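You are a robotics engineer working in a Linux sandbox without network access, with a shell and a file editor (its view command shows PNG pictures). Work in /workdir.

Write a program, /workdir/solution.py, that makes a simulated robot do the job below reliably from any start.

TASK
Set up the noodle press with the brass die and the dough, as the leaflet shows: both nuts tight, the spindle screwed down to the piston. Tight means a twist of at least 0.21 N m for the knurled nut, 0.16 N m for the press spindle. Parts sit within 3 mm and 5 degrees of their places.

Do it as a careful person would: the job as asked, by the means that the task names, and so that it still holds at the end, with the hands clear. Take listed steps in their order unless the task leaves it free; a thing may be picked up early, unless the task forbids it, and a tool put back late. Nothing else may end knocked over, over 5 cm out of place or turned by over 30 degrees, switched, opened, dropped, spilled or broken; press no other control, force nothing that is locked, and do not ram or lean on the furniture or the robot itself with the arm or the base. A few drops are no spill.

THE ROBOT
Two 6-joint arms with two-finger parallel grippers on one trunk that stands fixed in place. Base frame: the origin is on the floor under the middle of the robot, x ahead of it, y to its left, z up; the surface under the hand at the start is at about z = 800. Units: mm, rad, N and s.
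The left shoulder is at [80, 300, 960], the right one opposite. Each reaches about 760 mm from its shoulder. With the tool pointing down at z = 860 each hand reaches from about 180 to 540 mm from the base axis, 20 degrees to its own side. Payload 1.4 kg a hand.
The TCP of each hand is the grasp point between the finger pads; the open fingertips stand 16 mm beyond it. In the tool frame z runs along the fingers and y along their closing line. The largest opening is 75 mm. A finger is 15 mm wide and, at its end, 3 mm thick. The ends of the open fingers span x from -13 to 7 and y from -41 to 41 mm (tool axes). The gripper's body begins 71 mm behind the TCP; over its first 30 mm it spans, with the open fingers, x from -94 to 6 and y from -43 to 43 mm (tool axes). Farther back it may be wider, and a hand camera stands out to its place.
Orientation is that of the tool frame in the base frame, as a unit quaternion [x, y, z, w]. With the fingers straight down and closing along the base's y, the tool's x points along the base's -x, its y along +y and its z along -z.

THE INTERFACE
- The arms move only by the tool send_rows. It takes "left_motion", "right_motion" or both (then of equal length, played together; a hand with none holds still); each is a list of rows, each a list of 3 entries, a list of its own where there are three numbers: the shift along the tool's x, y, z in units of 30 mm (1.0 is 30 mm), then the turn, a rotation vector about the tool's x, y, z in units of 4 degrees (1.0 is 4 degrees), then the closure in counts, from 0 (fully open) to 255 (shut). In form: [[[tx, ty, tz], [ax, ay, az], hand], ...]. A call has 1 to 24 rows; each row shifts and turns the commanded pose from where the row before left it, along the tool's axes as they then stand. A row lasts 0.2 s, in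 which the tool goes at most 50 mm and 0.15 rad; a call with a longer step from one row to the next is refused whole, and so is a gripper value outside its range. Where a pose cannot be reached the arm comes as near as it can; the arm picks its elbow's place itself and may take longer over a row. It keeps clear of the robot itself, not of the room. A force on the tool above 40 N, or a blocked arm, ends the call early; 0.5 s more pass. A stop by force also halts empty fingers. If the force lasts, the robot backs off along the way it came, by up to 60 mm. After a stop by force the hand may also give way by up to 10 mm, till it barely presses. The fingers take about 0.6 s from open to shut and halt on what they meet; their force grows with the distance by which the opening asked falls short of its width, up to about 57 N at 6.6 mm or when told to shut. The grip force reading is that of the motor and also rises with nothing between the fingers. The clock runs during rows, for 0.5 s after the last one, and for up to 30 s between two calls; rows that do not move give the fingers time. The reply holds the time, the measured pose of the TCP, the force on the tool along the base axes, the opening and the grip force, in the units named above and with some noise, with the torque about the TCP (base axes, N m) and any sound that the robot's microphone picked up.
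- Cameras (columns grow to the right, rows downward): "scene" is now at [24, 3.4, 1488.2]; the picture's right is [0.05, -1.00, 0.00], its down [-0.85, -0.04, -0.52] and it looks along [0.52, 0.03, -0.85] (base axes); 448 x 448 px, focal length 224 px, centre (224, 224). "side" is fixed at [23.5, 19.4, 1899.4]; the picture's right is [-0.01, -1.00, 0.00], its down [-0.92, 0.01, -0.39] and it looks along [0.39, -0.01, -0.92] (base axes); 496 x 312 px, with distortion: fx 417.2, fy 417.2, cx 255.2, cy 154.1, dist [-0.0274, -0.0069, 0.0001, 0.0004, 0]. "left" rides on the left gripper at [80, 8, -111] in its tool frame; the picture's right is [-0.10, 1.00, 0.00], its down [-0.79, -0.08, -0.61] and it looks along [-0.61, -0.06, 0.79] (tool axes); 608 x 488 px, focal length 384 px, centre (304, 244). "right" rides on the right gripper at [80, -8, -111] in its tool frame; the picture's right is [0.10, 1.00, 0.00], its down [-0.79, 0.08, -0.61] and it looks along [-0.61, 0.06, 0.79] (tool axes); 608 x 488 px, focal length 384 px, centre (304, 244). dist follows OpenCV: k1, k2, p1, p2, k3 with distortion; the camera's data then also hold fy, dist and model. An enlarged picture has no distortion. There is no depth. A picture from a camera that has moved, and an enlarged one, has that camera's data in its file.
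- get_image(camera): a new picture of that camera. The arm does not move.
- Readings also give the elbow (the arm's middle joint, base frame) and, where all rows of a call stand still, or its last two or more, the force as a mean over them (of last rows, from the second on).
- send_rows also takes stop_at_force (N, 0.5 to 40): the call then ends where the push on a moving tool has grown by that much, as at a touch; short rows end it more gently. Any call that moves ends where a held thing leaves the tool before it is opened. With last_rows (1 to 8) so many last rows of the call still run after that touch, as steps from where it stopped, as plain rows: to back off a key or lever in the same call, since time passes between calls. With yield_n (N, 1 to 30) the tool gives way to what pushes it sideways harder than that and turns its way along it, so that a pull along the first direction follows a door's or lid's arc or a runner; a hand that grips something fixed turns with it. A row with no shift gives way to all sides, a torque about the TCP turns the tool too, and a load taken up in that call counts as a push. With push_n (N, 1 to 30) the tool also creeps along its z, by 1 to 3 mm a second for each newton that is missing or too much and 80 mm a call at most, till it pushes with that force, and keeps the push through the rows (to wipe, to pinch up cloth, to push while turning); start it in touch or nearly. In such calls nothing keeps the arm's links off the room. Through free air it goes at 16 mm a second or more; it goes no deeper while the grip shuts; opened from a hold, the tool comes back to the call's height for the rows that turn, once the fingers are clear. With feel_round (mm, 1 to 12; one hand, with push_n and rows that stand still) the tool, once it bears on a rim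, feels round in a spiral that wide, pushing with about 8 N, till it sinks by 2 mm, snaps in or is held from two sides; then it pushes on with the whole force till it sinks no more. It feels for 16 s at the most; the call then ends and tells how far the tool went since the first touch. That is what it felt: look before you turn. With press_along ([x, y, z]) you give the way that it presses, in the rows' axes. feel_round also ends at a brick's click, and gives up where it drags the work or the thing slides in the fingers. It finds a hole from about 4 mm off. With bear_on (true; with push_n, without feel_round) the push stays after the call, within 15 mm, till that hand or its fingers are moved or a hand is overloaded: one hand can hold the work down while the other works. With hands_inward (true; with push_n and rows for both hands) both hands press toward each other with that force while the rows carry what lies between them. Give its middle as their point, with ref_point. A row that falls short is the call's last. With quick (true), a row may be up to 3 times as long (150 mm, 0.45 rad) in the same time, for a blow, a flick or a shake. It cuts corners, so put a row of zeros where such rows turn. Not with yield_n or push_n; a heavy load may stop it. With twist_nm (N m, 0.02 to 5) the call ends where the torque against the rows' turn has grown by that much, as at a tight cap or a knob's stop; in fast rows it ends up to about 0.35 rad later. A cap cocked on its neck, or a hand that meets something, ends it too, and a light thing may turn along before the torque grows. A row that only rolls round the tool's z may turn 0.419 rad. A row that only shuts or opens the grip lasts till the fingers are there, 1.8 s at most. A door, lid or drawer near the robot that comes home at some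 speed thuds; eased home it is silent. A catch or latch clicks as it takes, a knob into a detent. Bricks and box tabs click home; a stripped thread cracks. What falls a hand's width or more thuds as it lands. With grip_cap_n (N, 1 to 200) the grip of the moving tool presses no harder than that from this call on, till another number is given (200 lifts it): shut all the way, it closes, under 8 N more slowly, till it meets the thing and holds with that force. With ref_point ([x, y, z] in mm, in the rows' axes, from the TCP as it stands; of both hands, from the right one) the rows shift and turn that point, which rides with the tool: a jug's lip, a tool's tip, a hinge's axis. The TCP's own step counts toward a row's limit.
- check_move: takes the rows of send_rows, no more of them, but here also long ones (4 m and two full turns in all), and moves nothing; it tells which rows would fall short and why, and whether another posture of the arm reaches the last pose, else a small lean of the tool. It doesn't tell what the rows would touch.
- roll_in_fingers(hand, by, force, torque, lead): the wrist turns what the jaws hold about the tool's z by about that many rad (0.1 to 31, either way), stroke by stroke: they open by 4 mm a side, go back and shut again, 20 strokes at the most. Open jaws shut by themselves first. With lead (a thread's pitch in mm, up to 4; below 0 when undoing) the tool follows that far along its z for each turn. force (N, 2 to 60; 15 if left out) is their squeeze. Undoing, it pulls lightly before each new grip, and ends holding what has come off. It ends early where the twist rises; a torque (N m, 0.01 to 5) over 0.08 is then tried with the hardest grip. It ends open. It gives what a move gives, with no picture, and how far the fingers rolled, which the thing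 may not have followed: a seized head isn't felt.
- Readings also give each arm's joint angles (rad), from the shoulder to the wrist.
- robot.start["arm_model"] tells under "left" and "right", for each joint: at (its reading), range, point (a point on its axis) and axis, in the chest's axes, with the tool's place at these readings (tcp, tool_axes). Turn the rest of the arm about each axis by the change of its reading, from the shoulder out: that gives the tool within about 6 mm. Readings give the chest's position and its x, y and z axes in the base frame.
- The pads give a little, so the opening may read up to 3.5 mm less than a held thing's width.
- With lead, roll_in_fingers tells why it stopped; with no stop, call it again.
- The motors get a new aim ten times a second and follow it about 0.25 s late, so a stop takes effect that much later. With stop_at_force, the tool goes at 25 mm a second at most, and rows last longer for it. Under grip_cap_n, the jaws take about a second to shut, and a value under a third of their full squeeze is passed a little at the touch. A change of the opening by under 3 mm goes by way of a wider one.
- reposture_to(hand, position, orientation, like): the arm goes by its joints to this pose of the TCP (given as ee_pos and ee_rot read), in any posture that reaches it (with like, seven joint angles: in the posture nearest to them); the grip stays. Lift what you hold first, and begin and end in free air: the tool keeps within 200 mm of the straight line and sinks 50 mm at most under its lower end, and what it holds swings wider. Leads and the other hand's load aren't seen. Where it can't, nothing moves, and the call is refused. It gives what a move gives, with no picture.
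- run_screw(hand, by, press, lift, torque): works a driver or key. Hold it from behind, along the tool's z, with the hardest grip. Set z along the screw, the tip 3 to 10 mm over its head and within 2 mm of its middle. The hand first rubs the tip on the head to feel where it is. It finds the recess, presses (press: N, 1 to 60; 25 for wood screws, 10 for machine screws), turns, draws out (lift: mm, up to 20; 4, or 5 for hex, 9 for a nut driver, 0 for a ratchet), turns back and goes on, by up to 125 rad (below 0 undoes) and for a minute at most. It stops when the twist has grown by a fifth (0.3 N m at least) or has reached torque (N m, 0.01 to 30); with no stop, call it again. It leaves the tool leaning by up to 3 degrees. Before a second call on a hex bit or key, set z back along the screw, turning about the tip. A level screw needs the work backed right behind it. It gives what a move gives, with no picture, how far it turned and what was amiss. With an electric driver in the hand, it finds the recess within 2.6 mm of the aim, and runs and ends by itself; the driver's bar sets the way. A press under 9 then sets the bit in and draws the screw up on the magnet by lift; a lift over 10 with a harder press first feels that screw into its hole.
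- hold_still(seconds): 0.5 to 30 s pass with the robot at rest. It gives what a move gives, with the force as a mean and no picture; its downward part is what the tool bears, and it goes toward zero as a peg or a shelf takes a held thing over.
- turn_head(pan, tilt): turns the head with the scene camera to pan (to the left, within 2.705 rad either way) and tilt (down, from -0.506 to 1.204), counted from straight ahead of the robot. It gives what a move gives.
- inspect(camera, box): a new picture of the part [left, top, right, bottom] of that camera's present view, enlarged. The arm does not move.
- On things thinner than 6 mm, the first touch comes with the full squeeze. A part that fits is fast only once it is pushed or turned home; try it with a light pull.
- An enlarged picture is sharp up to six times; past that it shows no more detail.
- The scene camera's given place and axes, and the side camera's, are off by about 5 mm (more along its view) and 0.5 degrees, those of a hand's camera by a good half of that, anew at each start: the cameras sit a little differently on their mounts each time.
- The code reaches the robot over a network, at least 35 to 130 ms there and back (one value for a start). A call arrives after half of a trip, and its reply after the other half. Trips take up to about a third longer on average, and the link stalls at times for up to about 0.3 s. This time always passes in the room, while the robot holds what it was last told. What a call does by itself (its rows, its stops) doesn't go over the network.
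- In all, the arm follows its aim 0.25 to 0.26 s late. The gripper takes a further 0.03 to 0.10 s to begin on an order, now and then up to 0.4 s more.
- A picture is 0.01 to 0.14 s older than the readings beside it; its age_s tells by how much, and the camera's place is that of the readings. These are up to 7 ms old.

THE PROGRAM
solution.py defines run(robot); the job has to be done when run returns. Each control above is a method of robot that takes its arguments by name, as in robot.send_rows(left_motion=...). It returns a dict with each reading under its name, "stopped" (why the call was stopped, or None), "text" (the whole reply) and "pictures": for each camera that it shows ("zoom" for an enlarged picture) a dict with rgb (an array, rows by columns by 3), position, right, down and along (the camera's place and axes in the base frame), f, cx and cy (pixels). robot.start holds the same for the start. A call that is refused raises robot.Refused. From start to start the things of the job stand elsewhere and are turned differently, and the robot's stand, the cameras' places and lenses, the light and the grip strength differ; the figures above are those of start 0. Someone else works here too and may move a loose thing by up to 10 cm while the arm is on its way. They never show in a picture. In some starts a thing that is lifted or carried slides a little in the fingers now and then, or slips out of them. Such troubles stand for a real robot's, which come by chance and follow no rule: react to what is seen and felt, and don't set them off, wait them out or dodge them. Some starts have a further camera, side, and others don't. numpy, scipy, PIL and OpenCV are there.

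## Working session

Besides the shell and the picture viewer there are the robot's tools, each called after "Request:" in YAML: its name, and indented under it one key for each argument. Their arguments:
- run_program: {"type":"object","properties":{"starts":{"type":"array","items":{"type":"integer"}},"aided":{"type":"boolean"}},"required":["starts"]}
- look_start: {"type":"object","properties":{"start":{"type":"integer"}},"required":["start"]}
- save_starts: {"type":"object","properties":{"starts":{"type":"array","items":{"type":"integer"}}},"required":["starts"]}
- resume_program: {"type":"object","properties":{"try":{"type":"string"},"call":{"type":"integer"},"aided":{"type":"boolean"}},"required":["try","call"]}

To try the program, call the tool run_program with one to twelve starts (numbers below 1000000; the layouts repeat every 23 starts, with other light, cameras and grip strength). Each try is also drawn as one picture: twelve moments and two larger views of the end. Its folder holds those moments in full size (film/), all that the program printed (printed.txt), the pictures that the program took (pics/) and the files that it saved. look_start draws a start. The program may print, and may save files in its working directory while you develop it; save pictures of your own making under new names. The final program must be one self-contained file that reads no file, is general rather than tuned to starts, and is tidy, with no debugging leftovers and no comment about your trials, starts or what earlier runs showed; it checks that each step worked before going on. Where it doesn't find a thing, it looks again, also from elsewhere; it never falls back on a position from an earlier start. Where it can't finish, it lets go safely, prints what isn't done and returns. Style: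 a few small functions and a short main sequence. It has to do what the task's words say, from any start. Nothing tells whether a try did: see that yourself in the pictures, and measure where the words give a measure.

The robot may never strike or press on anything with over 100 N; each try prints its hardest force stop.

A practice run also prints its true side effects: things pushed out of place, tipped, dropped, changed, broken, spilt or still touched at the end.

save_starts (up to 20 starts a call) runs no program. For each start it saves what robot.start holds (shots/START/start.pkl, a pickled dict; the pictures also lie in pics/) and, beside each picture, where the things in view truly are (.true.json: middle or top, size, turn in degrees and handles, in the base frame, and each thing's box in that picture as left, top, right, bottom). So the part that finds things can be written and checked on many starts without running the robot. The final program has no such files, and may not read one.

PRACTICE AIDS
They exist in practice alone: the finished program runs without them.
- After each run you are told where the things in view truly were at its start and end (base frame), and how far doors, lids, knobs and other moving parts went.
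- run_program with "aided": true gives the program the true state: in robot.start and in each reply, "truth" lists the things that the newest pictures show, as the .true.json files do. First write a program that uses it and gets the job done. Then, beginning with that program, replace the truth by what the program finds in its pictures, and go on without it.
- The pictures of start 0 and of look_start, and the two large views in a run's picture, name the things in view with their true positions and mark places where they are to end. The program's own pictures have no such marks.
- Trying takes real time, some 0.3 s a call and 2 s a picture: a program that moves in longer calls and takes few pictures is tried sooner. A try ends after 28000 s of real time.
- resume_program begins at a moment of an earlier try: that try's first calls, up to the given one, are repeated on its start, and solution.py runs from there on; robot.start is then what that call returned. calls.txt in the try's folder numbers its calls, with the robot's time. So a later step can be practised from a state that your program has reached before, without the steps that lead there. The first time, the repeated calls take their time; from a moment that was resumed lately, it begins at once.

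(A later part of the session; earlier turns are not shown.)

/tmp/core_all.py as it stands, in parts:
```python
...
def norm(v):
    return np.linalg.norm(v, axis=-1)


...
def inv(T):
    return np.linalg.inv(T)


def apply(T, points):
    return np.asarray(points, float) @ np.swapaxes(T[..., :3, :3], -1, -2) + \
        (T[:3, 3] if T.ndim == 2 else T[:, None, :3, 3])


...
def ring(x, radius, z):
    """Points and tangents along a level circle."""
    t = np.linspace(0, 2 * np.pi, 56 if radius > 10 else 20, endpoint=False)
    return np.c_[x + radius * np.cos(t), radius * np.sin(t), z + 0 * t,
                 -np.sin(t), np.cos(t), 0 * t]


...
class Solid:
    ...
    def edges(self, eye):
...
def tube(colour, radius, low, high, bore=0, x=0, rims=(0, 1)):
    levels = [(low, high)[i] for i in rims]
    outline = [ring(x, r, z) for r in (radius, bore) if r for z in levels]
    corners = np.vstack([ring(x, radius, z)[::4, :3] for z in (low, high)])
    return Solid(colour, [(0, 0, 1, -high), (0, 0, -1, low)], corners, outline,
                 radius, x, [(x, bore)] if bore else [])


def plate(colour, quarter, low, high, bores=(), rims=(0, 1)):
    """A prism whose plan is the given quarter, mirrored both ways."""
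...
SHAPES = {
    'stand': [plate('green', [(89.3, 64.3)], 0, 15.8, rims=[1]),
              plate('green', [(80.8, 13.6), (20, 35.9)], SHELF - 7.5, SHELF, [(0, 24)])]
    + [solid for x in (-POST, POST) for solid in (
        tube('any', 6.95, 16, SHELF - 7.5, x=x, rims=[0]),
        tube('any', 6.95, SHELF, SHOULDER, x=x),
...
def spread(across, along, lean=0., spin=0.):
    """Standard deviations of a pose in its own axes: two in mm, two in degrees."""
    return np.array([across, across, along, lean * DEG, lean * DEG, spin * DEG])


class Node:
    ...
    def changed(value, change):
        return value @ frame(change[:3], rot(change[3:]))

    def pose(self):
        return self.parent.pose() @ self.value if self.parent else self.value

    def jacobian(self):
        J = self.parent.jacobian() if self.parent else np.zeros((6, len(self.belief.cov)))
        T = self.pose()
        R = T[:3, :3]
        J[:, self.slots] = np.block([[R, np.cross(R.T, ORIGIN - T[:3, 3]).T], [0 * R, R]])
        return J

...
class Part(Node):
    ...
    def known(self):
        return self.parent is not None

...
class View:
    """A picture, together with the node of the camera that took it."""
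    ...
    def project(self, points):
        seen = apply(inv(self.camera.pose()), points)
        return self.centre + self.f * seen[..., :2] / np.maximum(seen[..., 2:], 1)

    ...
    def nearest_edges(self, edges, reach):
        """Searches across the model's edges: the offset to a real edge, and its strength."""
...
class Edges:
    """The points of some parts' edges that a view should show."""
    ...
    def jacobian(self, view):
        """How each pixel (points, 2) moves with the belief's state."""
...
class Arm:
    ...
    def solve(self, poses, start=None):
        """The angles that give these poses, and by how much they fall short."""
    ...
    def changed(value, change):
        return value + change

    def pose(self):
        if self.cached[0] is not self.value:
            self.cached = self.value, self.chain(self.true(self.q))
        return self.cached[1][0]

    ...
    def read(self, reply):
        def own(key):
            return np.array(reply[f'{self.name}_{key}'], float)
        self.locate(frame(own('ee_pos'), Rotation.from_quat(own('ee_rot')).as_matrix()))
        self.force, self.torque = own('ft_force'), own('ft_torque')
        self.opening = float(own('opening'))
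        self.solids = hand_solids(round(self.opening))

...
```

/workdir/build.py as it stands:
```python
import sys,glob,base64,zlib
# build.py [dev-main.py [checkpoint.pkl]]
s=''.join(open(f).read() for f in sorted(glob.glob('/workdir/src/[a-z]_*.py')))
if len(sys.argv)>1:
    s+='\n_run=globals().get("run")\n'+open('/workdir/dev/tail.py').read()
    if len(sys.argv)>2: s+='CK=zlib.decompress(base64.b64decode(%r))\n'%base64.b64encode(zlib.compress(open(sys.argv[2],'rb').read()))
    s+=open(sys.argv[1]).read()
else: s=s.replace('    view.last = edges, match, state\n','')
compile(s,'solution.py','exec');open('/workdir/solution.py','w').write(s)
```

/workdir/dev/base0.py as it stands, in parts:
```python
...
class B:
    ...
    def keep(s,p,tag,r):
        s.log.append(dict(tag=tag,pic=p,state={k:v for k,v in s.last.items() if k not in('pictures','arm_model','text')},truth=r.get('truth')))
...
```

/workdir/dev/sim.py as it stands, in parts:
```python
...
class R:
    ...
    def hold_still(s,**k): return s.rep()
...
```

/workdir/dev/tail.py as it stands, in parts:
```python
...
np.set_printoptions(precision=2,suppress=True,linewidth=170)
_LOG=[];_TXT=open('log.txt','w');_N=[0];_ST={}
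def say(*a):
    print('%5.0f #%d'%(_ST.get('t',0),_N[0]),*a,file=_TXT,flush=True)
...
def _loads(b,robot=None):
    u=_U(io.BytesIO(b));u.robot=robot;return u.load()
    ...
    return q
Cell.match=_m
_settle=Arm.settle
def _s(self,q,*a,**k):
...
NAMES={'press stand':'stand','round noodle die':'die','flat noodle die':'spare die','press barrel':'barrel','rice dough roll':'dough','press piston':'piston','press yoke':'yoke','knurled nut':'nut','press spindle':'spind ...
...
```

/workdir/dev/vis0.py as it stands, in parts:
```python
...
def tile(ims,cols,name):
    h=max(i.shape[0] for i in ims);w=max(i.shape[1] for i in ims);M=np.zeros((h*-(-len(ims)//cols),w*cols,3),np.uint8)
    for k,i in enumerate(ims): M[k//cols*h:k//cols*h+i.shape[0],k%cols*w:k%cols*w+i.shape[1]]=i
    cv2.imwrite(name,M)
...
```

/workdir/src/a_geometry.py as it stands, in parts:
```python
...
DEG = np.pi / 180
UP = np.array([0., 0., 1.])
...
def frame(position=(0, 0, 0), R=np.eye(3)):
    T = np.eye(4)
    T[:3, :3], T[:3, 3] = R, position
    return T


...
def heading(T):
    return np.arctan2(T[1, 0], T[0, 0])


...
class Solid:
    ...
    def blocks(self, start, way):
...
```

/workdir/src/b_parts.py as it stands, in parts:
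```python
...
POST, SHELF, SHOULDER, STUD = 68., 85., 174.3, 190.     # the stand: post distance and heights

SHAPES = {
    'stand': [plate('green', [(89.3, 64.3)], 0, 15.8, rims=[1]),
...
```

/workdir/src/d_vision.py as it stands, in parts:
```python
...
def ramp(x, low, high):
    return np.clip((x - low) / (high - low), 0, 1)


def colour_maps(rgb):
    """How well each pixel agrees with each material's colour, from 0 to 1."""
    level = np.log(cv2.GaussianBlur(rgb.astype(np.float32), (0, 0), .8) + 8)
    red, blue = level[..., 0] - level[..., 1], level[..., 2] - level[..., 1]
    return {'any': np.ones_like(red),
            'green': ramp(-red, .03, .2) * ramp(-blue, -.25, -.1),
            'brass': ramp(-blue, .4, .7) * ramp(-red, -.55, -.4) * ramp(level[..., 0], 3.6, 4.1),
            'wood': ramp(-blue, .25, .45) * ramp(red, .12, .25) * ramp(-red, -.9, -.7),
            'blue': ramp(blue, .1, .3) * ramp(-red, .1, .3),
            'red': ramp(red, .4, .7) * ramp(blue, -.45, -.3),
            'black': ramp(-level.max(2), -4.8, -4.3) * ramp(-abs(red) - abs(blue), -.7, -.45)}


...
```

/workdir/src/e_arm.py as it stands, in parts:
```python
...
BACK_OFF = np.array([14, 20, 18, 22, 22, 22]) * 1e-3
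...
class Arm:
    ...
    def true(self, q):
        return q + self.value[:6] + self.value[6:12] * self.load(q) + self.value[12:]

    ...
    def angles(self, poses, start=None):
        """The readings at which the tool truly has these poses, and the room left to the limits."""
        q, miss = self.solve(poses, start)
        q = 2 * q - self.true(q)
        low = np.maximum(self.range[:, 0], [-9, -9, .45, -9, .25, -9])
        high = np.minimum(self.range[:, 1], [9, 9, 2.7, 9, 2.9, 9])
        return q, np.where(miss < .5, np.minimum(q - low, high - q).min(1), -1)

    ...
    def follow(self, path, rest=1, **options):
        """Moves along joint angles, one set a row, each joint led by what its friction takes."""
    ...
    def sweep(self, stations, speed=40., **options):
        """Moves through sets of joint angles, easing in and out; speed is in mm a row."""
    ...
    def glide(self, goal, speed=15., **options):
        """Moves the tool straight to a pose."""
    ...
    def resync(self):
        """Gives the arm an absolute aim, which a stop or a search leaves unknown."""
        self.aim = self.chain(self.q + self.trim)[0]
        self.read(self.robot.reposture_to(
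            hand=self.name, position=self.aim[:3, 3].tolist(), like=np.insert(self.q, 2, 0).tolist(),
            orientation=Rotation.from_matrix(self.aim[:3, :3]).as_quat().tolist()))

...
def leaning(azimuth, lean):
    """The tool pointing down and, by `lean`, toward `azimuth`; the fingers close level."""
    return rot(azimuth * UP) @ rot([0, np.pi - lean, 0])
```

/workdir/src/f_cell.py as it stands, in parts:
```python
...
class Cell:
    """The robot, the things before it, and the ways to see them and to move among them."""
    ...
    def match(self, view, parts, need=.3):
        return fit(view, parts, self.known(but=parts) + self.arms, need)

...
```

View /workdir/v/a.png

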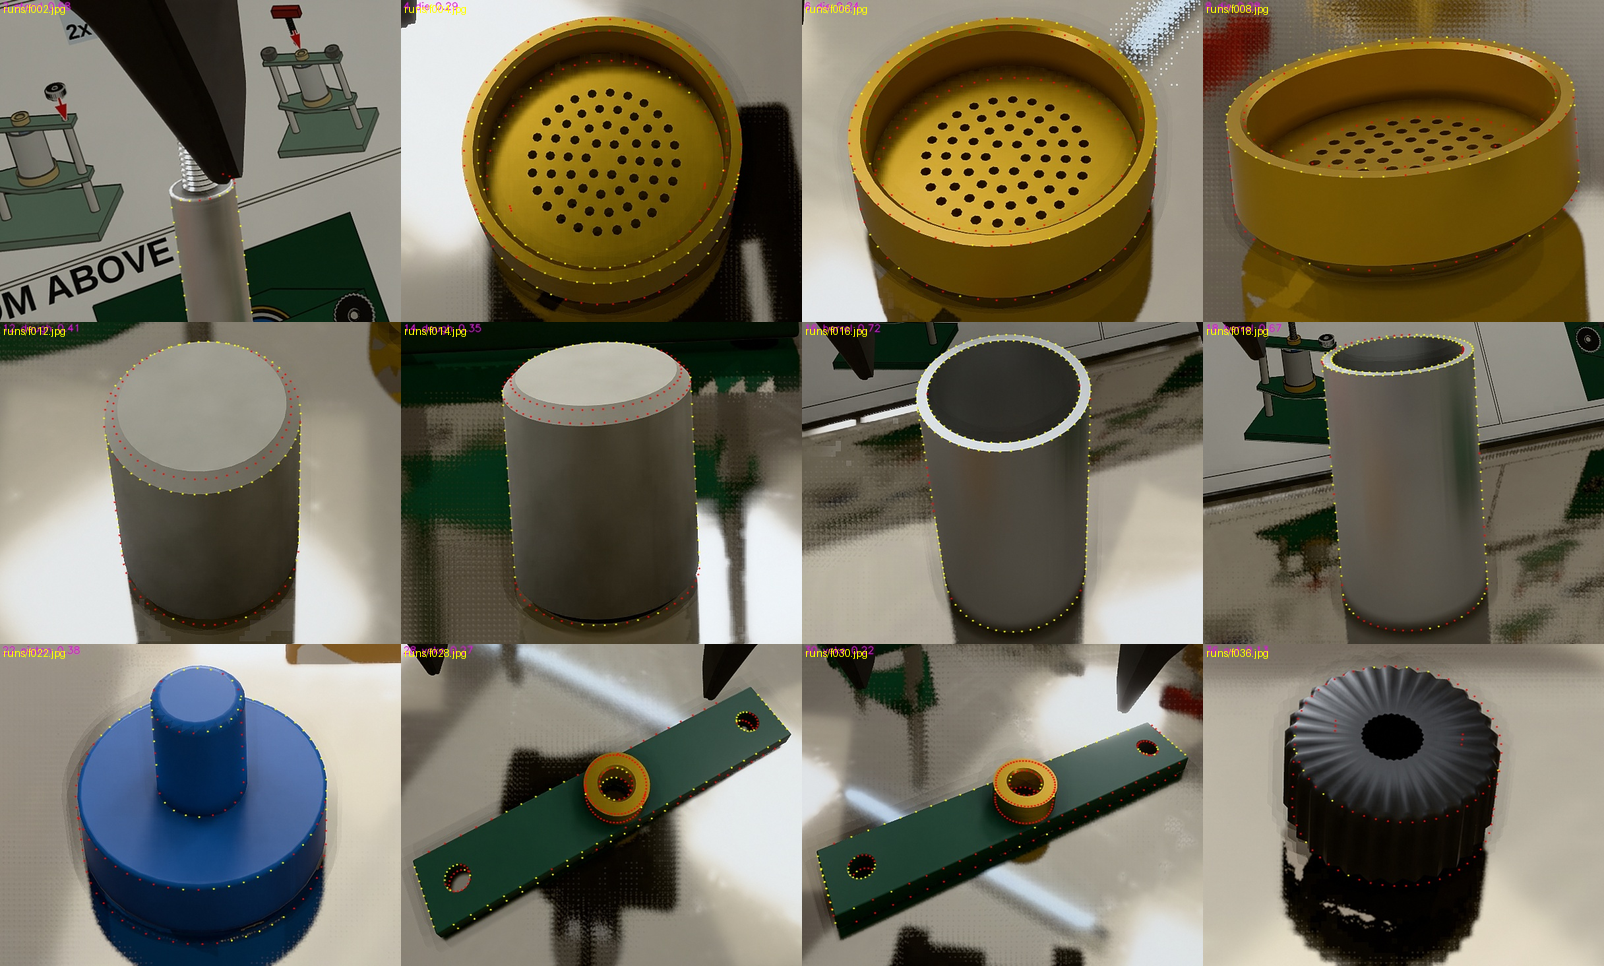

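```bash
cd /workdir; cat > dev/lib.py <<'E'
import glob,pickle,os,sys
sys.path.insert(0,'/workdir/dev')
_src=''.join(open(f).read() for f in sorted(glob.glob('/workdir/src/[a-z]_*.py')))
_t=open('/workdir/dev/tail.py').read().replace("open('log.txt','w')","sys.stdout").replace("Cell.match=_m\n","")
open('/tmp/core_all.py','w').write(_src+_t)
exec(compile(_src+_t,'/tmp/core_all.py','exec'))
from vis0 import tile
def draw(v,k=1,flip=False,crop=None,text=None,last=None):
    im=cv2.resize(np.ascontiguousarray(v.rgb[...,::-1]),None,fx=k,fy=k,interpolation=cv2.INTER_CUBIC)
    for e,m,_ in (last or ([v.last] if hasattr(v,'last') else [])):
        for u,w in zip(e.pixel,m): cv2.circle(im,tuple(int(x) for x in ((u+.5)*k-.5)*8),7,(0,255,255) if w>.3 else (0,0,255),-1,cv2.LINE_AA,3)
    if crop: im=im[int(crop[1]*k):int(crop[3]*k),int(crop[0]*k):int(crop[2]*k)]
    if flip: im=im[::-1,::-1]
    im=np.ascontiguousarray(im)
    if text: cv2.putText(im,text,(3,12),0,.45,(255,0,255),1,cv2.LINE_AA)
    return im
def load(run,k):
    d=pickle.load(open(glob.glob(f'/workdir/runs/{run}*/s{k:03d}.pkl')[0],'rb'));cell=_loads(d['state'])
    cam=cell.head if d['cam']=='scene' else cell.arms[d['cam']=='right'].camera
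    return cell,View(d['pic'],cam),[cell.parts[n] for n in d['parts']]
class Fake:
    def __init__(s,start): s.start=start
def shape_fit(shots,kind,build,g,free,sched=(14,10,7,5,4,3,3,3),out='/workdir/v/a.png',cols=3,k=1,tiltsig=.3):
    "shots: list of (cell,view,part); part pose is free in each"
    g=dict(g)
    for it,reach in enumerate(sched):
        H=np.eye(len(free))*.5;b=np.zeros(len(free));keep=[]
        for cell,v,p in shots:
            SHAPES[kind]=build(g);E=Edges(v,[p],cell.known(but=[p])+cell.arms);E.colour[:]='any'
            off,st=v.nearest_edges(E,reach);w=st/(1+(off/(.3*reach))**2)**2;v.last=E,w,0
            T=p.pose();Jp=(E.normal[:,:,None]*E.jacobian(v)).sum(1)[:,p.slots]
            eye=apply(inv(T),v.camera.pose()[:3,3]);pts=lambda g:np.vstack([e[:,:3] for s in build(g) for e in s.edges(eye)])
            P0=pts(g);loc=apply(inv(T),E.point);idx=norm(loc[:,None]-P0).argmin(1);Jg=[]
            for n in free:
                P1=pts({**g,n:g[n]+1e-4});Jg.append(((v.project(apply(T,P1[idx]))-E.pixel)*E.normal).sum(1)/1e-4 if len(P1)==len(P0) else 0*w)
            Jg=np.array(Jg).T.reshape(len(w),-1)*(it>0);p.acc=getattr(p,'acc',np.zeros(6))
            pw=1/spread(5,5,tiltsig,3)**2*4
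            A=np.linalg.inv(Jp.T@(w[:,None]*Jp)+np.diag(pw));B=Jp.T@(w[:,None]*Jg);c=Jp.T@(w*off)-pw*p.acc
            H+=Jg.T@(w[:,None]*Jg)-B.T@A@B;b+=Jg.T@(w*off)-B.T@A@c;keep.append((A,B,c))
        dg=np.linalg.solve(H,b)
        for (cell,v,p),(A,B,c) in zip(shots,keep): d=A@(c-B@dg);p.acc=p.acc+d;p.value=p.changed(p.value,d)
        for n,d in zip(free,dg): g[n]+=d
    print(kind,{n:round(float(g[n]),2) for n in g},[round(float(v.last[1].mean()),2) for _,v,_ in shots])
    return g,[draw(v,k,flip=True) for _,v,_ in shots]
E
cat > dev/c1.py <<'E'
from lib import *
def S(run,ks):
    o=[]
    for k in ks:
        c,v,p=load(run,k);o.append((c,v,p[0]))
    return o
def turnedsolid(prof,edges):
    "prof: tubes as (r,lo,hi,bore); edges: rings (r,z)"
    s=[tube('any',r,lo,hi,b,rims=[]) for r,lo,hi,b in prof];s[0].outline=[ring(0,r,z) for r,z in edges];return s
ims=[];R='008_start12'
g,i=shape_fit(S(R,[4,6,8]),'die',lambda g:turnedsolid([(30,g['lo'],21,g['b']),(23,0,g['fl'],0)],[(30,g['lo']),(30,21),(g['c'],21.01),(g['b'],g['cz']),(g['b'],g['fl'])]),dict(lo=6,b=26.5,c=27.3,cz=20,fl=8),['lo','c','cz','b']);ims+=i[1:2]
g,i=shape_fit(S(R,[10,12,14]),'dough',lambda g:turnedsolid([(21,g['lo'],g['hi'],0)],[(21,g['lo']),(21,g['hi']),(g['r'],48)]),dict(lo=3,hi=45,r=18),['lo','hi','r']);ims+=i[1:2]
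g,i=shape_fit(S(R,[16,18]),'barrel',lambda g:turnedsolid([(26,g['lo'],85,g['b'])],[(26,g['lo']),(26,85),(g['b'],85)]),dict(lo=0,b=22.7),['lo','b']);ims+=i[:1]
g,i=shape_fit(S(R,[20,22,24]),'piston',lambda g:turnedsolid([(22,g['lo'],g['hi'],0),(g['r'],g['hi'],g['t'],0)],[(22,g['lo']),(22,g['hi']),(g['r'],g['hi']),(g['r']-1,34)]),dict(lo=2,hi=14,r=8,t=33),['lo','hi','r']);ims+=i[2:]
g,i=shape_fit(S(R,[28,30,32]),'yoke',lambda g:[plate('any',[(g['l'],g['w'])],0,g['t'],[(-68,g['h']),(68,g['h'])]),tube('any',g['r'],g['t'],g['top'],g['b'])],dict(l=81,w=14,t=8,h=5,r=13,top=18,b=7.5),['l','w','t','h','r','top','b']);ims+=i[1:2]
g,i=shape_fit(S(R,[34,36,38]),'nut',lambda g:turnedsolid([(14.6,g['lo'],g['hi'],0)],[(14.6,g['lo']),(14.6,g['hi']),(g['h'],17)]),dict(lo=0,hi=14,h=4.3),['lo','hi','h'],sched=(30,20,14,10,7,5,5,5));ims+=i[2:]
for k in (40,42): ims.append(draw(load(R,k)[1],flip=True))
ims.append(draw(load(R,26)[1],flip=True))
tile([cv2.resize(i,None,fx=.85,fy=.85,interpolation=cv2.INTER_AREA) for i in ims],3,'/workdir/v/a.png')
E
cd dev; python3 c1.py
```

```text
die {'lo': 6.0, 'b': 26.7, 'c': 27.68, 'cz': 19.97, 'fl': 8.0} [0.69, 0.7, 0.7]
dough {'lo': 2.88, 'hi': 44.99, 'r': 17.99} [0.77, 0.81, 0.8]
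barrel {'lo': -0.63, 'b': 22.88} [0.89, 0.8]
piston {'lo': 2.19, 'hi': 14.01, 'r': 7.98, 't': 33.0} [0.57, 0.49, 0.45]
yoke {'l': 80.89, 'w': 13.8, 't': 7.69, 'h': 4.79, 'r': 12.99, 'top': 17.85, 'b': 7.52} [0.71, 0.16, 0.81]
nut {'lo': -0.27, 'hi': 14.18, 'h': 4.16} [0.2, 0.11, 0.13]
```

View /workdir/v/a.png

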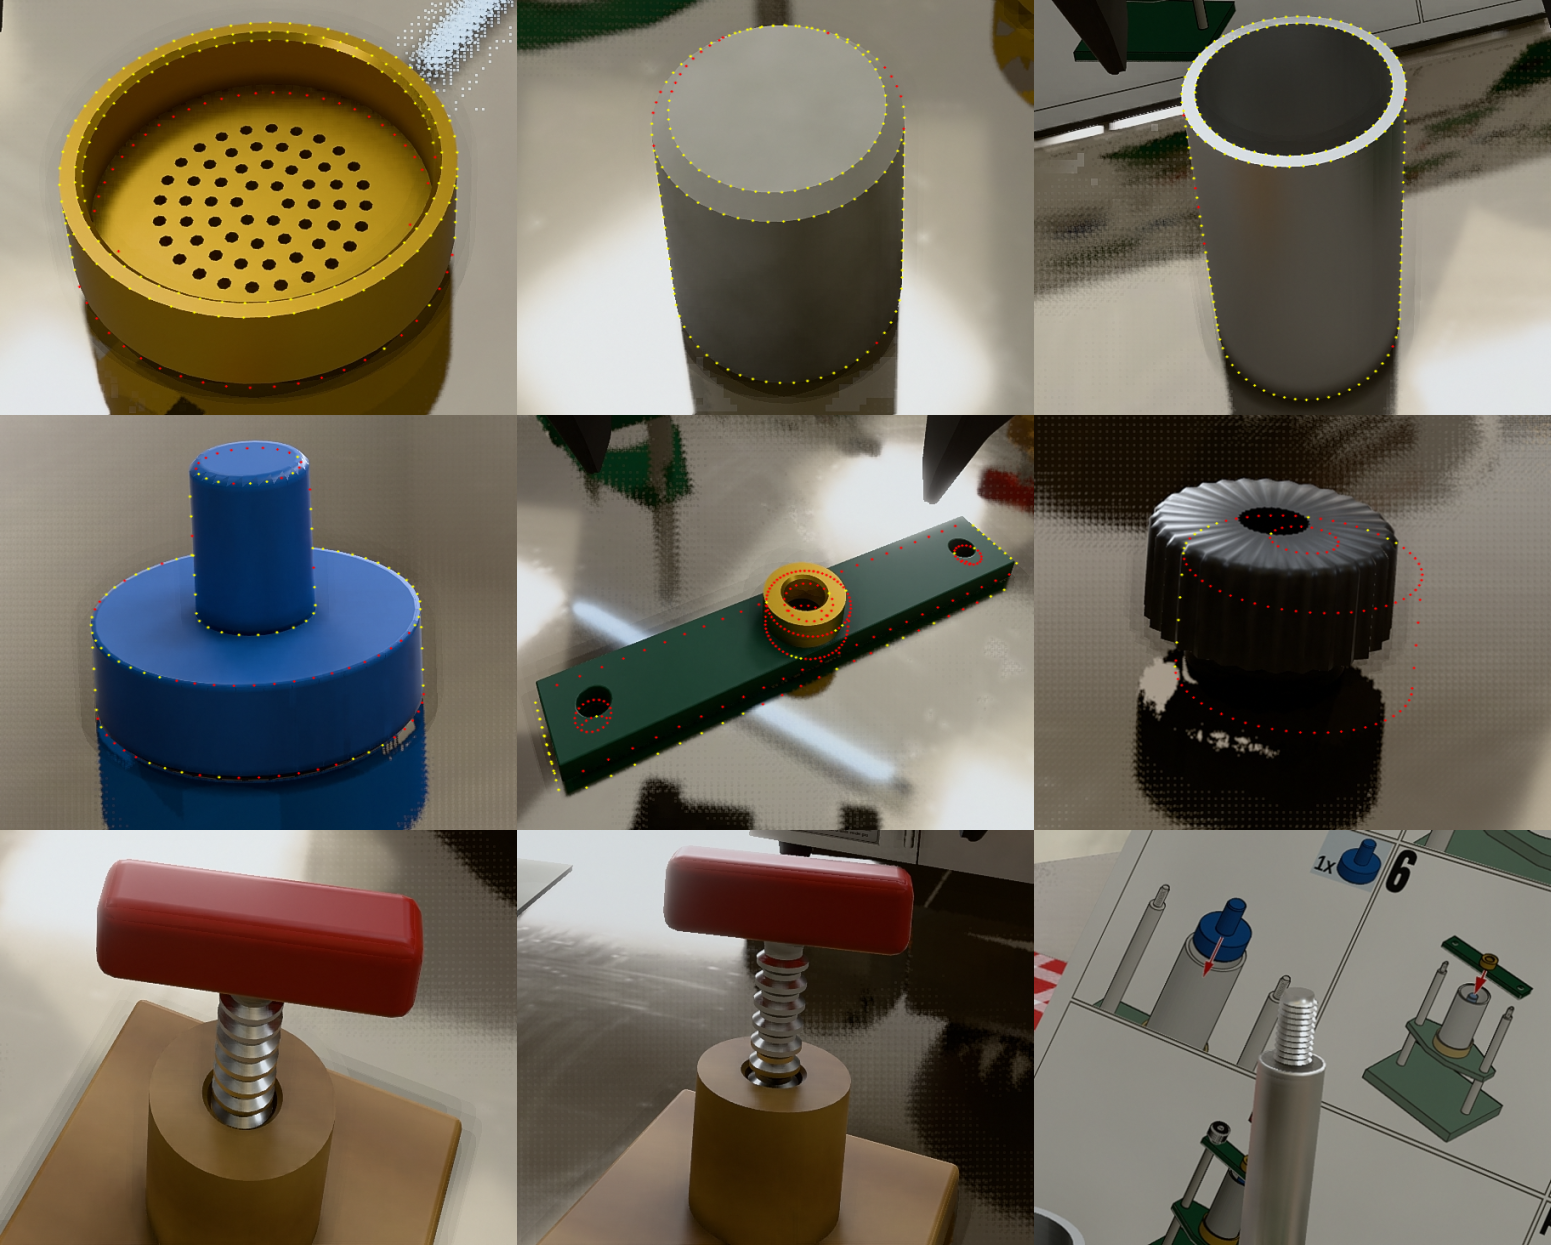

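```bash
cd /workdir; cat > dev/c2.py <<'E'
from lib import *
def S(run,ks):
    o=[]
    for k in ks:
        c,v,p=load(run,k);o.append((c,v,p[0]))
    return o
def turnedsolid(prof,edges):
    s=[tube('any',r,lo,hi,b,rims=[]) for r,lo,hi,b in prof];s[0].outline=[ring(0,r,z) for r,z in edges];return s
def centre(shot,z,uv):
    "put part so that its axis point at height z is seen at flipped pixel uv (0.85 scale)"
    c,v,p=shot;uv=v.size-1-np.array(uv)/.85;T=v.camera.pose();ray=T[:3,:3]@np.r_[(uv-v.centre)/v.f,1]
    P=p.pose();hit=T[:3,3]+ray*(P[2,3]+z-T[2,3])/ray[2];p.value=inv(p.parent.pose())@frame(hit-z*UP,P[:3,:3])
ims=[];R='008_start12'
sh=S(R,[36,38]);centre(sh[1],17,(1273-1034,520-415));centre(sh[0],17,((1392-1203)/.66*.85,(737-644)/.66*.85))
for c,v,p in sh: v.image=cv2.GaussianBlur(60*np.log(v.rgb.astype(np.float32)+6),(0,0),1);v.rgb=(255*(v.rgb/255.)**.5).astype(np.uint8)
g,i=shape_fit(sh,'nut',lambda g:turnedsolid([(14.7,g['lo'],g['hi'],0),(g['hub'],0,g['lo'],0)],[(14.7,g['lo']),(14.7,g['hi']),(g['h'],g['top']),(g['hub'],0)]),dict(lo=4,hi=15,h=4.2,hub=9,top=17),['lo','hi','h','hub'],sched=(14,10,7,5,5,5));ims+=i
sh=S(R,[40,42])
g,i=shape_fit(sh,'spindle',lambda g:[plate('any',[(g['l'],g['w'])],g['lo'],g['hi']),tube('any',g['r'],33,g['lo'],rims=[])],dict(l=27.5,w=7.5,lo=68.5,hi=83.5,r=5.5),['w','lo','r'],sched=(30,20,14,10,7,7,7));ims+=i
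print(sh[0][2].pose()[:3,3],heading(sh[0][2].pose())/DEG,sh[0][0].parts['block'].pose()[:3,3])
print(open('/workdir/runs/008_start2/log.txt').read().count('fit'))
for k in (36,42):
    c,v,p=load('008_start2',k);print(p[0].name);v.rgb=(255*(v.rgb/255.)**.6).astype(np.uint8);ims.append(draw(v,flip=True))
tile([cv2.resize(i,None,fx=.85,fy=.85,interpolation=cv2.INTER_AREA) for i in ims],3,'/workdir/v/a.png')
E
cd dev; python3 c2.py; grep -e nut -e spindle ../runs/008_start2/log.txt | cut -c1-90
```

```text
nut {'lo': 4.9, 'hi': 15.18, 'h': 4.17, 'hub': 8.06, 'top': 17.0} [0.36, 0.36]
spindle {'l': 27.5, 'w': 7.43, 'lo': 69.62, 'hi': 83.5, 'r': 5.85} [0.79, 0.47]
[ 599.44 -202.22  812.3 ] -82.72018932556942 [-0. -0. -0.]
41
nut
  126 #78 nut 0 0 0 0.48095973660946223 54.66163043626442
  133 #81   fit 31 right f383 nut q 0.31 z 1.0 [-0.  -3.7 -2.5]
  133 #82   fit 32 right f2333 nut q 0.12 z 1.0 [0. 0. 0.]
  133 #82 nut 20 0 0 0.3630760740286183 71.33837142657477
  137 #85   fit 33 right f383 nut q 0.25 z 2.0 [0. 0. 0.]
  137 #86   fit 34 right f2333 nut q 0.09 z 1.4 [0. 0. 0.]
  137 #86 nut 45 30 30 0.05800690351115989 81.09575916108018
  143 #89   fit 35 right f383 nut q 0.24 z 2.2 [0. 0. 0.]
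  143 #90   fit 36 right f2333 nut q 0.14 z 2.5 [0. 0. 0.]
  143 #90 skip spindle 0
  143 #90 spindle 20 0 0 0.6333692680563009 45.53592360842395
  150 #93   fit 37 right f383 spindle q 0.25 z 1.0 [0. 0. 0.]
  150 #94   fit 38 right f1296 spindle q 0.19 z 1.3 [0. 0. 0.]
  150 #94 spindle 45 0 0 0.3683435541422635 68.74696019000044
  157 #97   fit 39 right f383 spindle q 0.17 z 1.3 [0. 0. 0.]
  157 #98   fit 40 right f1143 spindle q 0.23 z 2.3 [0. 0. 0.]Traceback (most recent call last):
  File "/workdir/dev/c2.py", line 22, in <module>
    c,v,p=load('008_start2',k);print(p[0].name);v.rgb=(255*(v.rgb/255.)**.6).astype(np.uint8);ims.append(draw(v,flip=True))
          ~~~~^^^^^^^^^^^^^^^^
  File "/workdir/dev/lib.py", line 18, in load
    d=pickle.load(open(glob.glob(f'/workdir/runs/{run}*/s{k:03d}.pkl')[0],'rb'));cell=_loads(d['state'])
                       ~~~~~~~~~~~~~~~~~~~~~~~~~~~~~~~~~~~~~~~~~~~~~~~^^^
IndexError: list index out of range
```

```bash
cd /workdir/dev; sed -i 's/for k in (36,42)/for k in (36,40)/' c2.py; python3 c2.py
```

```text
nut {'lo': 4.9, 'hi': 15.18, 'h': 4.17, 'hub': 8.06, 'top': 17.0} [0.36, 0.36]
spindle {'l': 27.5, 'w': 7.43, 'lo': 69.62, 'hi': 83.5, 'r': 5.85} [0.79, 0.47]
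[ 599.44 -202.22  812.3 ] -82.72018932556942 [-0. -0. -0.]
41
nut
spindle
```

View /workdir/v/a.png

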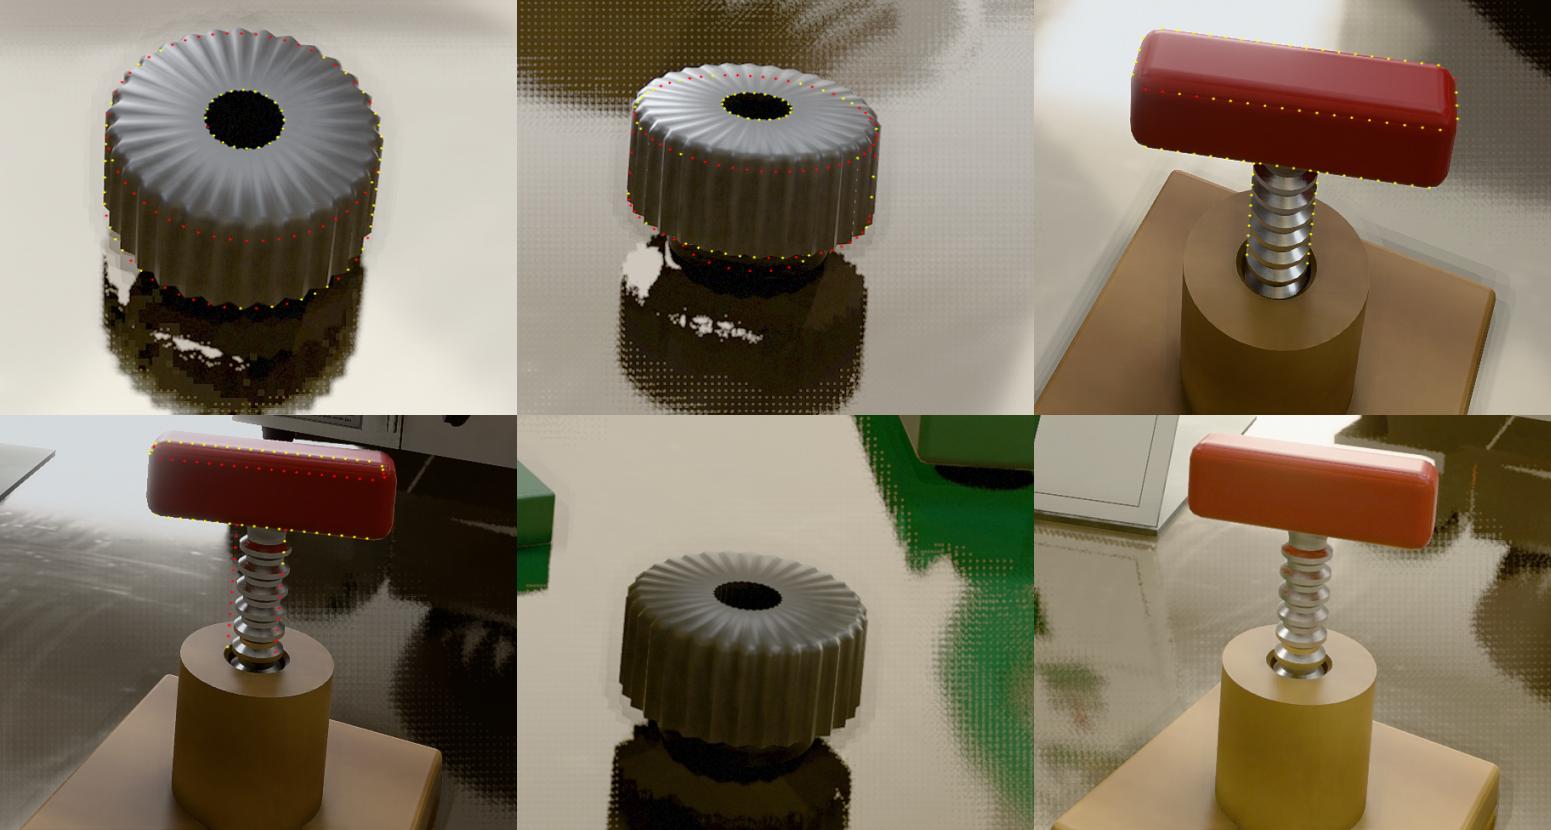

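```bash
cd /workdir; python3 - <<'E'
s=open('src/b_parts.py').read()
a=s.index("    'die':");b=s.index("}\n")
s=s[:a]+'''    'die': cup('brass'),
    'spare die': cup('any'),
    'barrel': [tube('any', 26, 0, 85, 22.9)],
    'dough': [tube('any', 21, 3, 45), tube('any', 18, 0, 48)],
    'piston': [tube('blue', 22, 2, 14), tube('blue', 8, 14, 33.5), tube('blue', 20, 0, 2, rims=[])],
    'yoke': [plate('green', [(80.9, 13.9)], 0, 7.9, [(-POST, 4.8), (POST, 4.8)]),
             tube('brass', 13, 7.9, 18, 7.5)],
    'nut': [tube('black', 14.6, 5, 16.8, 4.15), tube('black', 10, 0, 5, rims=[0])],
    'spindle': [plate('red', [(27.5, 7.4)], 68.6, 83.4), tube('any', 5.5, 0, 68, rims=[])],
    'block': [plate('wood', [(40, 40)], 0, 12, rims=[1]), tube('wood', 16, 12, 45)],
    'board': [plate('wood', [(35, 35)], 0, 8, rims=[1])],
'''+s[b:]
s=s.replace('''SHAPES = {''','''
def cup(colour):
    return [tube(colour, 30, 6, 21, 27.7, rims=[1]), tube(colour, 30, 6, 9, rims=[0]),
            tube(colour, 23, 0, 6, rims=[0])]


SHAPES = {''')
open('src/b_parts.py','w').write(s)
E
cat > dev/c3.py <<'E'
from lib import *
import json
st={}
def add(col,tag,px):
    l=np.log(px.astype(float)+8);st.setdefault(col,[]).append((tag,np.c_[l[:,0]-l[:,1],l[:,2]-l[:,1],l.max(1)]))
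for run in ('008_start12','008_start2'):
    for k in range(3,41):
        c,v,ps=load(run,k);p=ps[0]
        if v.f<500 or p.name=='stand': continue
        SH=[(s.colour) for s in p.solids]
        q=c.match(v,[p],need=0) if 0 else 1
        g=np.mgrid[10:v.size[0]:7,10:v.size[1]:7].reshape(2,-1).T;T=inv(p.pose())@v.camera.pose()
        ray=np.c_[(g-v.centre)/v.f,np.ones(len(g))]@T[:3,:3].T;ray/=norm(ray)[:,None];eye=np.tile(T[:3,3],(len(g),1))
        hits={}
        for s in p.solids: hits[s.colour]=hits.get(s.colour,False)|s.blocks(eye,ray)
        for col,h in hits.items():
            if col=='green': h=h&~hits['brass']
            if col!='any' and h.any(): add(col,f'{run[9:]}:{k}:{p.name}',v.rgb[g[h,1],g[h,0]])
for col,L in st.items():
    print(col)
    for tag,a in L: print('  ',tag.ljust(15),*[np.percentile(a[:,i],[20,50,80]) for i in range(3)])
print('scene')
S={}
for s in range(20):
    pic=pickle.load(open(f'../shots/{s}/start.pkl','rb'))['pictures']['scene']
    for t in json.load(open(f'../shots/{s}/pics/000_scene.true.json'))['things']:
        n=NAMES.get(t['name'])
        if n in('die','piston','board','nut','spare die','dough'):
            l,tp,r,b=t['box'];u,w=(l+r)//2,(tp+b)//2;px=np.log(np.median(pic['rgb'][w-1:w+2,u-1:u+2].reshape(-1,3),0)+8.);S.setdefault(n,[]).append([px[0]-px[1],px[2]-px[1],px.max()])
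for n,a in S.items(): print(n.ljust(10),*[np.percentile(np.array(a)[:,i],[5,20,50,80,95]) for i in range(3)])
E
cd dev; python3 c3.py
```

```text
brass
   12:4:die        [0.22 0.23 0.34] [-2.01 -1.64 -1.25] [4.2  4.74 5.09]
   12:6:die        [0.21 0.26 0.41] [-1.93 -1.46 -1.1 ] [4.44 4.75 5.32]
   12:8:die        [0.26 0.29 0.44] [-2.14 -1.98 -1.22] [4.62 4.74 4.84]
   12:28:yoke      [0.21 0.22 0.23] [-1.98 -1.73 -1.51] [4.11 4.82 5.01]
   12:30:yoke      [-0.26  0.2   0.28] [-1.65 -1.2  -0.81] [3.53 4.23 5.25]
   12:32:yoke      [0.18 0.22 0.27] [-2.   -1.48 -1.  ] [3.94 4.49 4.84]
   2:4:die         [0.25 0.27 0.37] [-2.18 -2.   -1.5 ] [4.32 4.8  5.  ]
   2:6:die         [0.23 0.31 0.47] [-1.93 -1.43 -0.9 ] [4.39 4.77 5.51]
   2:8:die         [0.3  0.34 0.51] [-2.09 -1.83 -1.29] [4.38 4.52 4.66]
   2:26:yoke       [0.23 0.25 0.26] [-2.22 -2.12 -1.53] [4.41 4.78 4.9 ]
   2:28:yoke       [0.05 0.22 0.32] [-1.74 -1.3  -0.87] [3.83 4.45 5.52]
   2:30:yoke       [0.13 0.26 0.3 ] [-1.9  -1.7  -1.44] [3.93 4.34 4.68]
blue
   12:20:piston    [-1.02 -0.75 -0.62] [0.51 0.54 0.57] [4.62 4.91 5.02]
   12:22:piston    [-1.21 -0.57 -0.27] [0.37 0.51 0.6 ] [4.28 4.92 5.14]
   12:24:piston    [-1.22 -0.96 -0.4 ] [0.44 0.57 0.61] [4.26 4.54 5.12]
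   2:20:piston     [-1.32 -1.08 -0.77] [0.48 0.51 0.54] [4.09 4.44 4.54]
   2:22:piston     [-1.19 -0.71  0.09] [-0.23  0.46  0.54] [4.22 4.75 4.88]
green
   12:28:yoke      [-0.78 -0.69 -0.33] [-0.33 -0.29 -0.14] [4.08 4.14 4.43]
   12:30:yoke      [-0.69 -0.54 -0.22] [-0.66 -0.22 -0.09] [3.14 4.26 4.6 ]
   12:32:yoke      [-0.88 -0.41 -0.3 ] [-0.69 -0.21 -0.12] [3.14 4.17 4.57]
   2:26:yoke       [-0.64 -0.55 -0.45] [-0.57 -0.45 -0.4 ] [4.11 4.3  4.38]
   2:28:yoke       [-0.47 -0.42 -0.24] [-0.66 -0.37 -0.33] [3.66 4.45 4.5 ]
   2:30:yoke       [-0.75 -0.55 -0.45] [-0.85 -0.49 -0.4 ] [3.66 4.3  4.37]
black
   12:34:nut       [0.   0.03 0.12] [-0.17  0.    0.05] [3.   3.33 3.91]
   12:36:nut       [-0.03  0.    0.21] [-0.37  0.    0.04] [2.89 3.76 4.42]
   12:38:nut       [-0.01  0.12  0.21] [-0.37 -0.15  0.02] [2.77 3.09 4.61]
   2:32:nut        [0.04 0.07 0.15] [-0.49 -0.22 -0.13] [3.64 4.04 4.33]
   2:34:nut        [0.04 0.09 0.21] [-0.51 -0.29 -0.15] [2.83 3.65 4.03]
   2:36:nut        [0.06 0.08 0.15] [-0.47 -0.18 -0.16] [3.3  4.3  5.12]
red
   12:40:spindle   [0.48 1.17 1.36] [-0.69 -0.37  0.  ] [4.36 4.71 5.11]
   2:38:spindle    [0.41 1.08 1.21] [-0.92 -0.62 -0.13] [4.34 4.7  5.1 ]
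   2:40:spindle    [0.8  1.14 1.22] [-0.98 -0.89 -0.33] [4.34 4.38 4.86]
sceneTraceback (most recent call last):
  File "/workdir/dev/c3.py", line 29, in <module>
    l,tp,r,b=t['box'];u,w=(l+r)//2,(tp+b)//2;px=np.log(np.median(pic['rgb'][w-1:w+2,u-1:u+2].reshape(-1,3),0)+8.);S.setdefault(n,[]).append([px[0]-px[1],px[2]-px[1],px.max()])
             ~^^^^^^^
KeyError: 'box'
```

```bash
cd /workdir/dev; python3 - <<'E'
s=open('c3.py').read()
s=s.replace("for run in ('008_start12','008_start2'):","for run in ():").replace("if n in('die'","if 'box' in t and n in('die'")
exec(s)
E
```

```text
scene
die        [0.14 0.17 0.24 0.28 0.31] [-1.72 -1.53 -0.94 -0.43 -0.32] [4.76 5.12 5.41 5.57 5.57]
piston     [-1.68 -1.53 -0.89 -0.4   0.  ] [0.21 0.4  0.57 0.68 0.72] [4.28 4.35 4.44 4.75 4.94]
nut        [0.02 0.05 0.09 0.16 0.18] [-0.43 -0.2  -0.16 -0.09 -0.02] [3.72 3.88 4.18 4.54 4.86]
board      [0.12 0.28 0.33 0.34 0.38] [-0.64 -0.61 -0.5  -0.42 -0.17] [3.9  4.89 5.   5.06 5.09]
spare die  [-0.01  0.02  0.04  0.05  0.09] [-0.09 -0.08 -0.06 -0.05 -0.02] [4.84 4.99 5.2  5.35 5.43]
dough      [0.02 0.03 0.07 0.1  0.12] [-0.26 -0.17 -0.13 -0.11 -0.08] [4.64 5.1  5.44 5.52 5.56]
```

```bash
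cd /workdir; python3 - <<'E'
s=open('src/d_vision.py').read()
s=s.replace("""'red': ramp(red, .4, .7) * ramp(blue, -.45, -.3),""","""'red': ramp(red, .45, .75),""")
s=s.replace("""ramp(-level.max(2), -4.8, -4.3) * ramp(-abs(red) - abs(blue), -.7, -.45)""","""ramp(-level.max(2), -5.1, -4.4) * ramp(-abs(red) - abs(blue), -.9, -.6)""")
s=s.replace("""ramp(-blue, .4, .7) * ramp(-red, -.55, -.4)""","""ramp(-blue, .3, .7) * ramp(-red, -.65, -.45)""")
open('src/d_vision.py','w').write(s)
E
cat > dev/m2.py <<'E'
def dev(robot):
    cell=Cell(robot);arm=cell.arms[0];arm.resync()
    arm.glide(frame((400,300,1050),leaning(0,25*DEG)),40)
    q=arm.angles(frame((470,150,1030),leaning(-20*DEG,40*DEG)))[0][0];arm.sweep([q]);way=np.array([1,1,-1,1,1,-1.])
    for name,ks,rest in (('slow',(1.2,1,.6,.2,0),3),('step1',(1,1,0),2),('step1 long',(1,1,1,0),4),('step2',(2,2,0),2),('ramp2',(2,2,1,0),2),('ramp3',(3,3,1.5,0),2),('step.5',(.6,.6,0),2)):
        D=[];E=[]
        for i in range(6):
            arm.follow([q-k*way*BACK_OFF for k in ks],rest=rest);D.append((arm.q-q)*1e3)
            if i>3: arm.read(robot.hold_still(seconds=1.));E.append((arm.q-q)*1e3-D[-1])
        D=np.array(D);say(name,'mean',D.mean(0).round(1),'std',D.std(0).round(1),'creep',np.mean(E,0).round(1))
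    say('response to trim, step2')
    for t in (0,2,4,6,8,10):
        arm.trim=way*t*1e-3;arm.follow([q-k*way*BACK_OFF for k in (2,2,0)],rest=2);say(t,((arm.q-q)*1e3*way).round(1))
    say('response to trim, step1')
    for t in (0,2,4,6,8,10):
        arm.trim=way*t*1e-3;arm.follow([q-k*way*BACK_OFF for k in (1,1,0)],rest=2);say(t,((arm.q-q)*1e3*way).round(1))
E
python3 build.py dev/m2.py
```

```text
(no output)
```

Request:
run_program:
  starts: [12]
  aided: true

```text
start 12: the program ran to its end; ended at 130 s after 73 calls; force stops 0; side effects: none; picture: runs/009_start12/film.png
truly, at the start (base frame, mm): press stand middle [504.0, 50.0, 895.0], turned 64.0 degrees; round noodle die middle [321.0, 1.0, 810.0], turned -88.0 degrees; press barrel middle [545.0, 223.0, 842.0], turned 82.0 degrees; rice dough roll middle [314.0, 113.0, 824.0], turned -147.0 degrees; press piston middle [372.0, 355.0, 817.0], turned 76.0 degrees; press yoke middle [361.0, -162.0, 809.0], turned 149.0 degrees; knurled nut middle [443.0, -336.0, 808.0], turned -72.0 degrees; knurled nut middle [286.0, -277.0, 808.0], turned -124.0 degrees; press spindle middle [597.0, -203.0, 854.0], turned -83.0 degrees; dough board middle [460.0, 310.0, 804.0], turned -86.0 degrees; flat noodle die middle [350.0, 205.0, 810.0], turned -90.0 degrees; spindle block middle [597.0, -203.0, 822.0], turned -98.0 degrees; steel bowl middle [590.0, -545.0, 830.0], turned 90.0 degrees; leaflet middle [742.0, 158.0, 933.0], turned -86.0 degrees; tea towel middle [700.0, 568.0, 803.0]; round chopping block middle [470.0, -710.0, 825.0], turned 90.0 degrees
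truly, at the end (base frame, mm): press stand middle [504.0, 50.0, 895.0], turned 64.0 degrees; round noodle die middle [321.0, 1.0, 810.0], turned -88.0 degrees; press barrel middle [545.0, 223.0, 842.0], turned 82.0 degrees; rice dough roll middle [314.0, 113.0, 824.0], turned -147.0 degrees; press piston middle [372.0, 355.0, 817.0], turned 76.0 degrees; press yoke middle [361.0, -162.0, 809.0], turned 149.0 degrees; knurled nut middle [443.0, -336.0, 808.0], turned -72.0 degrees; knurled nut middle [286.0, -277.0, 808.0], turned -124.0 degrees; press spindle middle [597.0, -203.0, 854.0], turned -83.0 degrees; spindle block middle [597.0, -203.0, 822.0], turned -98.0 degrees; flat noodle die middle [350.0, 205.0, 810.0], turned -90.0 degrees; dough board middle [460.0, 310.0, 804.0], turned -86.0 degrees; leaflet middle [742.0, 158.0, 933.0], turned -86.0 degrees; steel bowl middle [590.0, -545.0, 830.0], turned 90.0 degrees; round chopping block middle [470.0, -710.0, 825.0], turned 90.0 degrees
```

```bash
cd /workdir; cat runs/009*/log.txt
```

```text
   22 #13 slow mean [-0.5  2.5  3.5  4.2  1.7 -3.2] std [1.4 3.6 5.4 3.8 2.9 1.5] creep [ 0.2  0.4 -1.1  0.5 -0.2 -0.9]
   35 #21 step1 mean [ 0.4  4.3  2.   1.9  2.4 -4.9] std [0.9 4.1 5.5 4.9 1.5 2. ] creep [ 0.4  1.  -2.2  2.7  0.8 -0.7]
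   51 #29 step1 long mean [-0.2  3.1  4.8 -0.7 -0.3 -5.6] std [1.6 3.6 5.  4.3 1.8 1.5] creep [ 0.7  1.6 -3.2  2.7  1.2  0.3]
   66 #37 step2 mean [ 2.  -0.6 13.4 -4.6  1.7 -3.5] std [1.7 2.  3.1 4.  1.8 1.4] creep [ 0.5  0.  -0.4 -0.3  1.4  0. ]
   81 #45 ramp2 mean [ 2.  -0.8 11.9 -2.1  2.4 -3. ] std [2.5 1.6 3.4 2.5 2.6 2.8] creep [ 0.1  0.6 -1.5  0.9  0.1  0.1]
   96 #53 ramp3 mean [ 2.1 -0.4 10.1  1.6 -0.1 -4.1] std [1.4 0.8 3.3 4.9 2.2 1.5] creep [ 0.4  2.5 -7.6  7.6  1.5 -1. ]
  109 #61 step.5 mean [ 0.8 -1.4  8.4 -3.8  0.1 -5.1] std [0.5 2.3 3.5 4.4 2.3 1.9] creep [-0.   0.9 -1.2  3.6  0.5 -0. ]
  109 #61 response to trim, step2
  111 #62 0 [ 0.1  2.7 -5.   0.1 -1.6  2.9]
  113 #63 2 [ 3.4  2.4 -9.9  0.9  4.8  3.7]
  115 #64 4 [  2.7   1.9 -10.8   2.7   2.8   7.7]
  117 #65 6 [ 5.1  5.2 -3.8  7.1  4.1 12.1]
  119 #66 8 [11.3  9.2  0.9  8.7 10.4 12.4]
  121 #67 10 [11.6 10.3  2.8 10.9  9.5 14.2]
  121 #67 response to trim, step1
  122 #68 0 [ 3.6  0.7 -4.8  1.2  4.7  1.7]
  124 #69 2 [ 0.7  1.8 -3.8  3.6  1.9  5.3]
  125 #70 4 [ 4.   1.8 -2.7  3.2  6.6  8.2]
  127 #71 6 [ 3.7 10.3  2.8 13.3  4.6 13.3]
  128 #72 8 [ 6.1  8.1 -0.9  7.6  9.1 10.8]
  130 #73 10 [ 7.3 12.1 -1.   5.9 10.1 14.1]
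```

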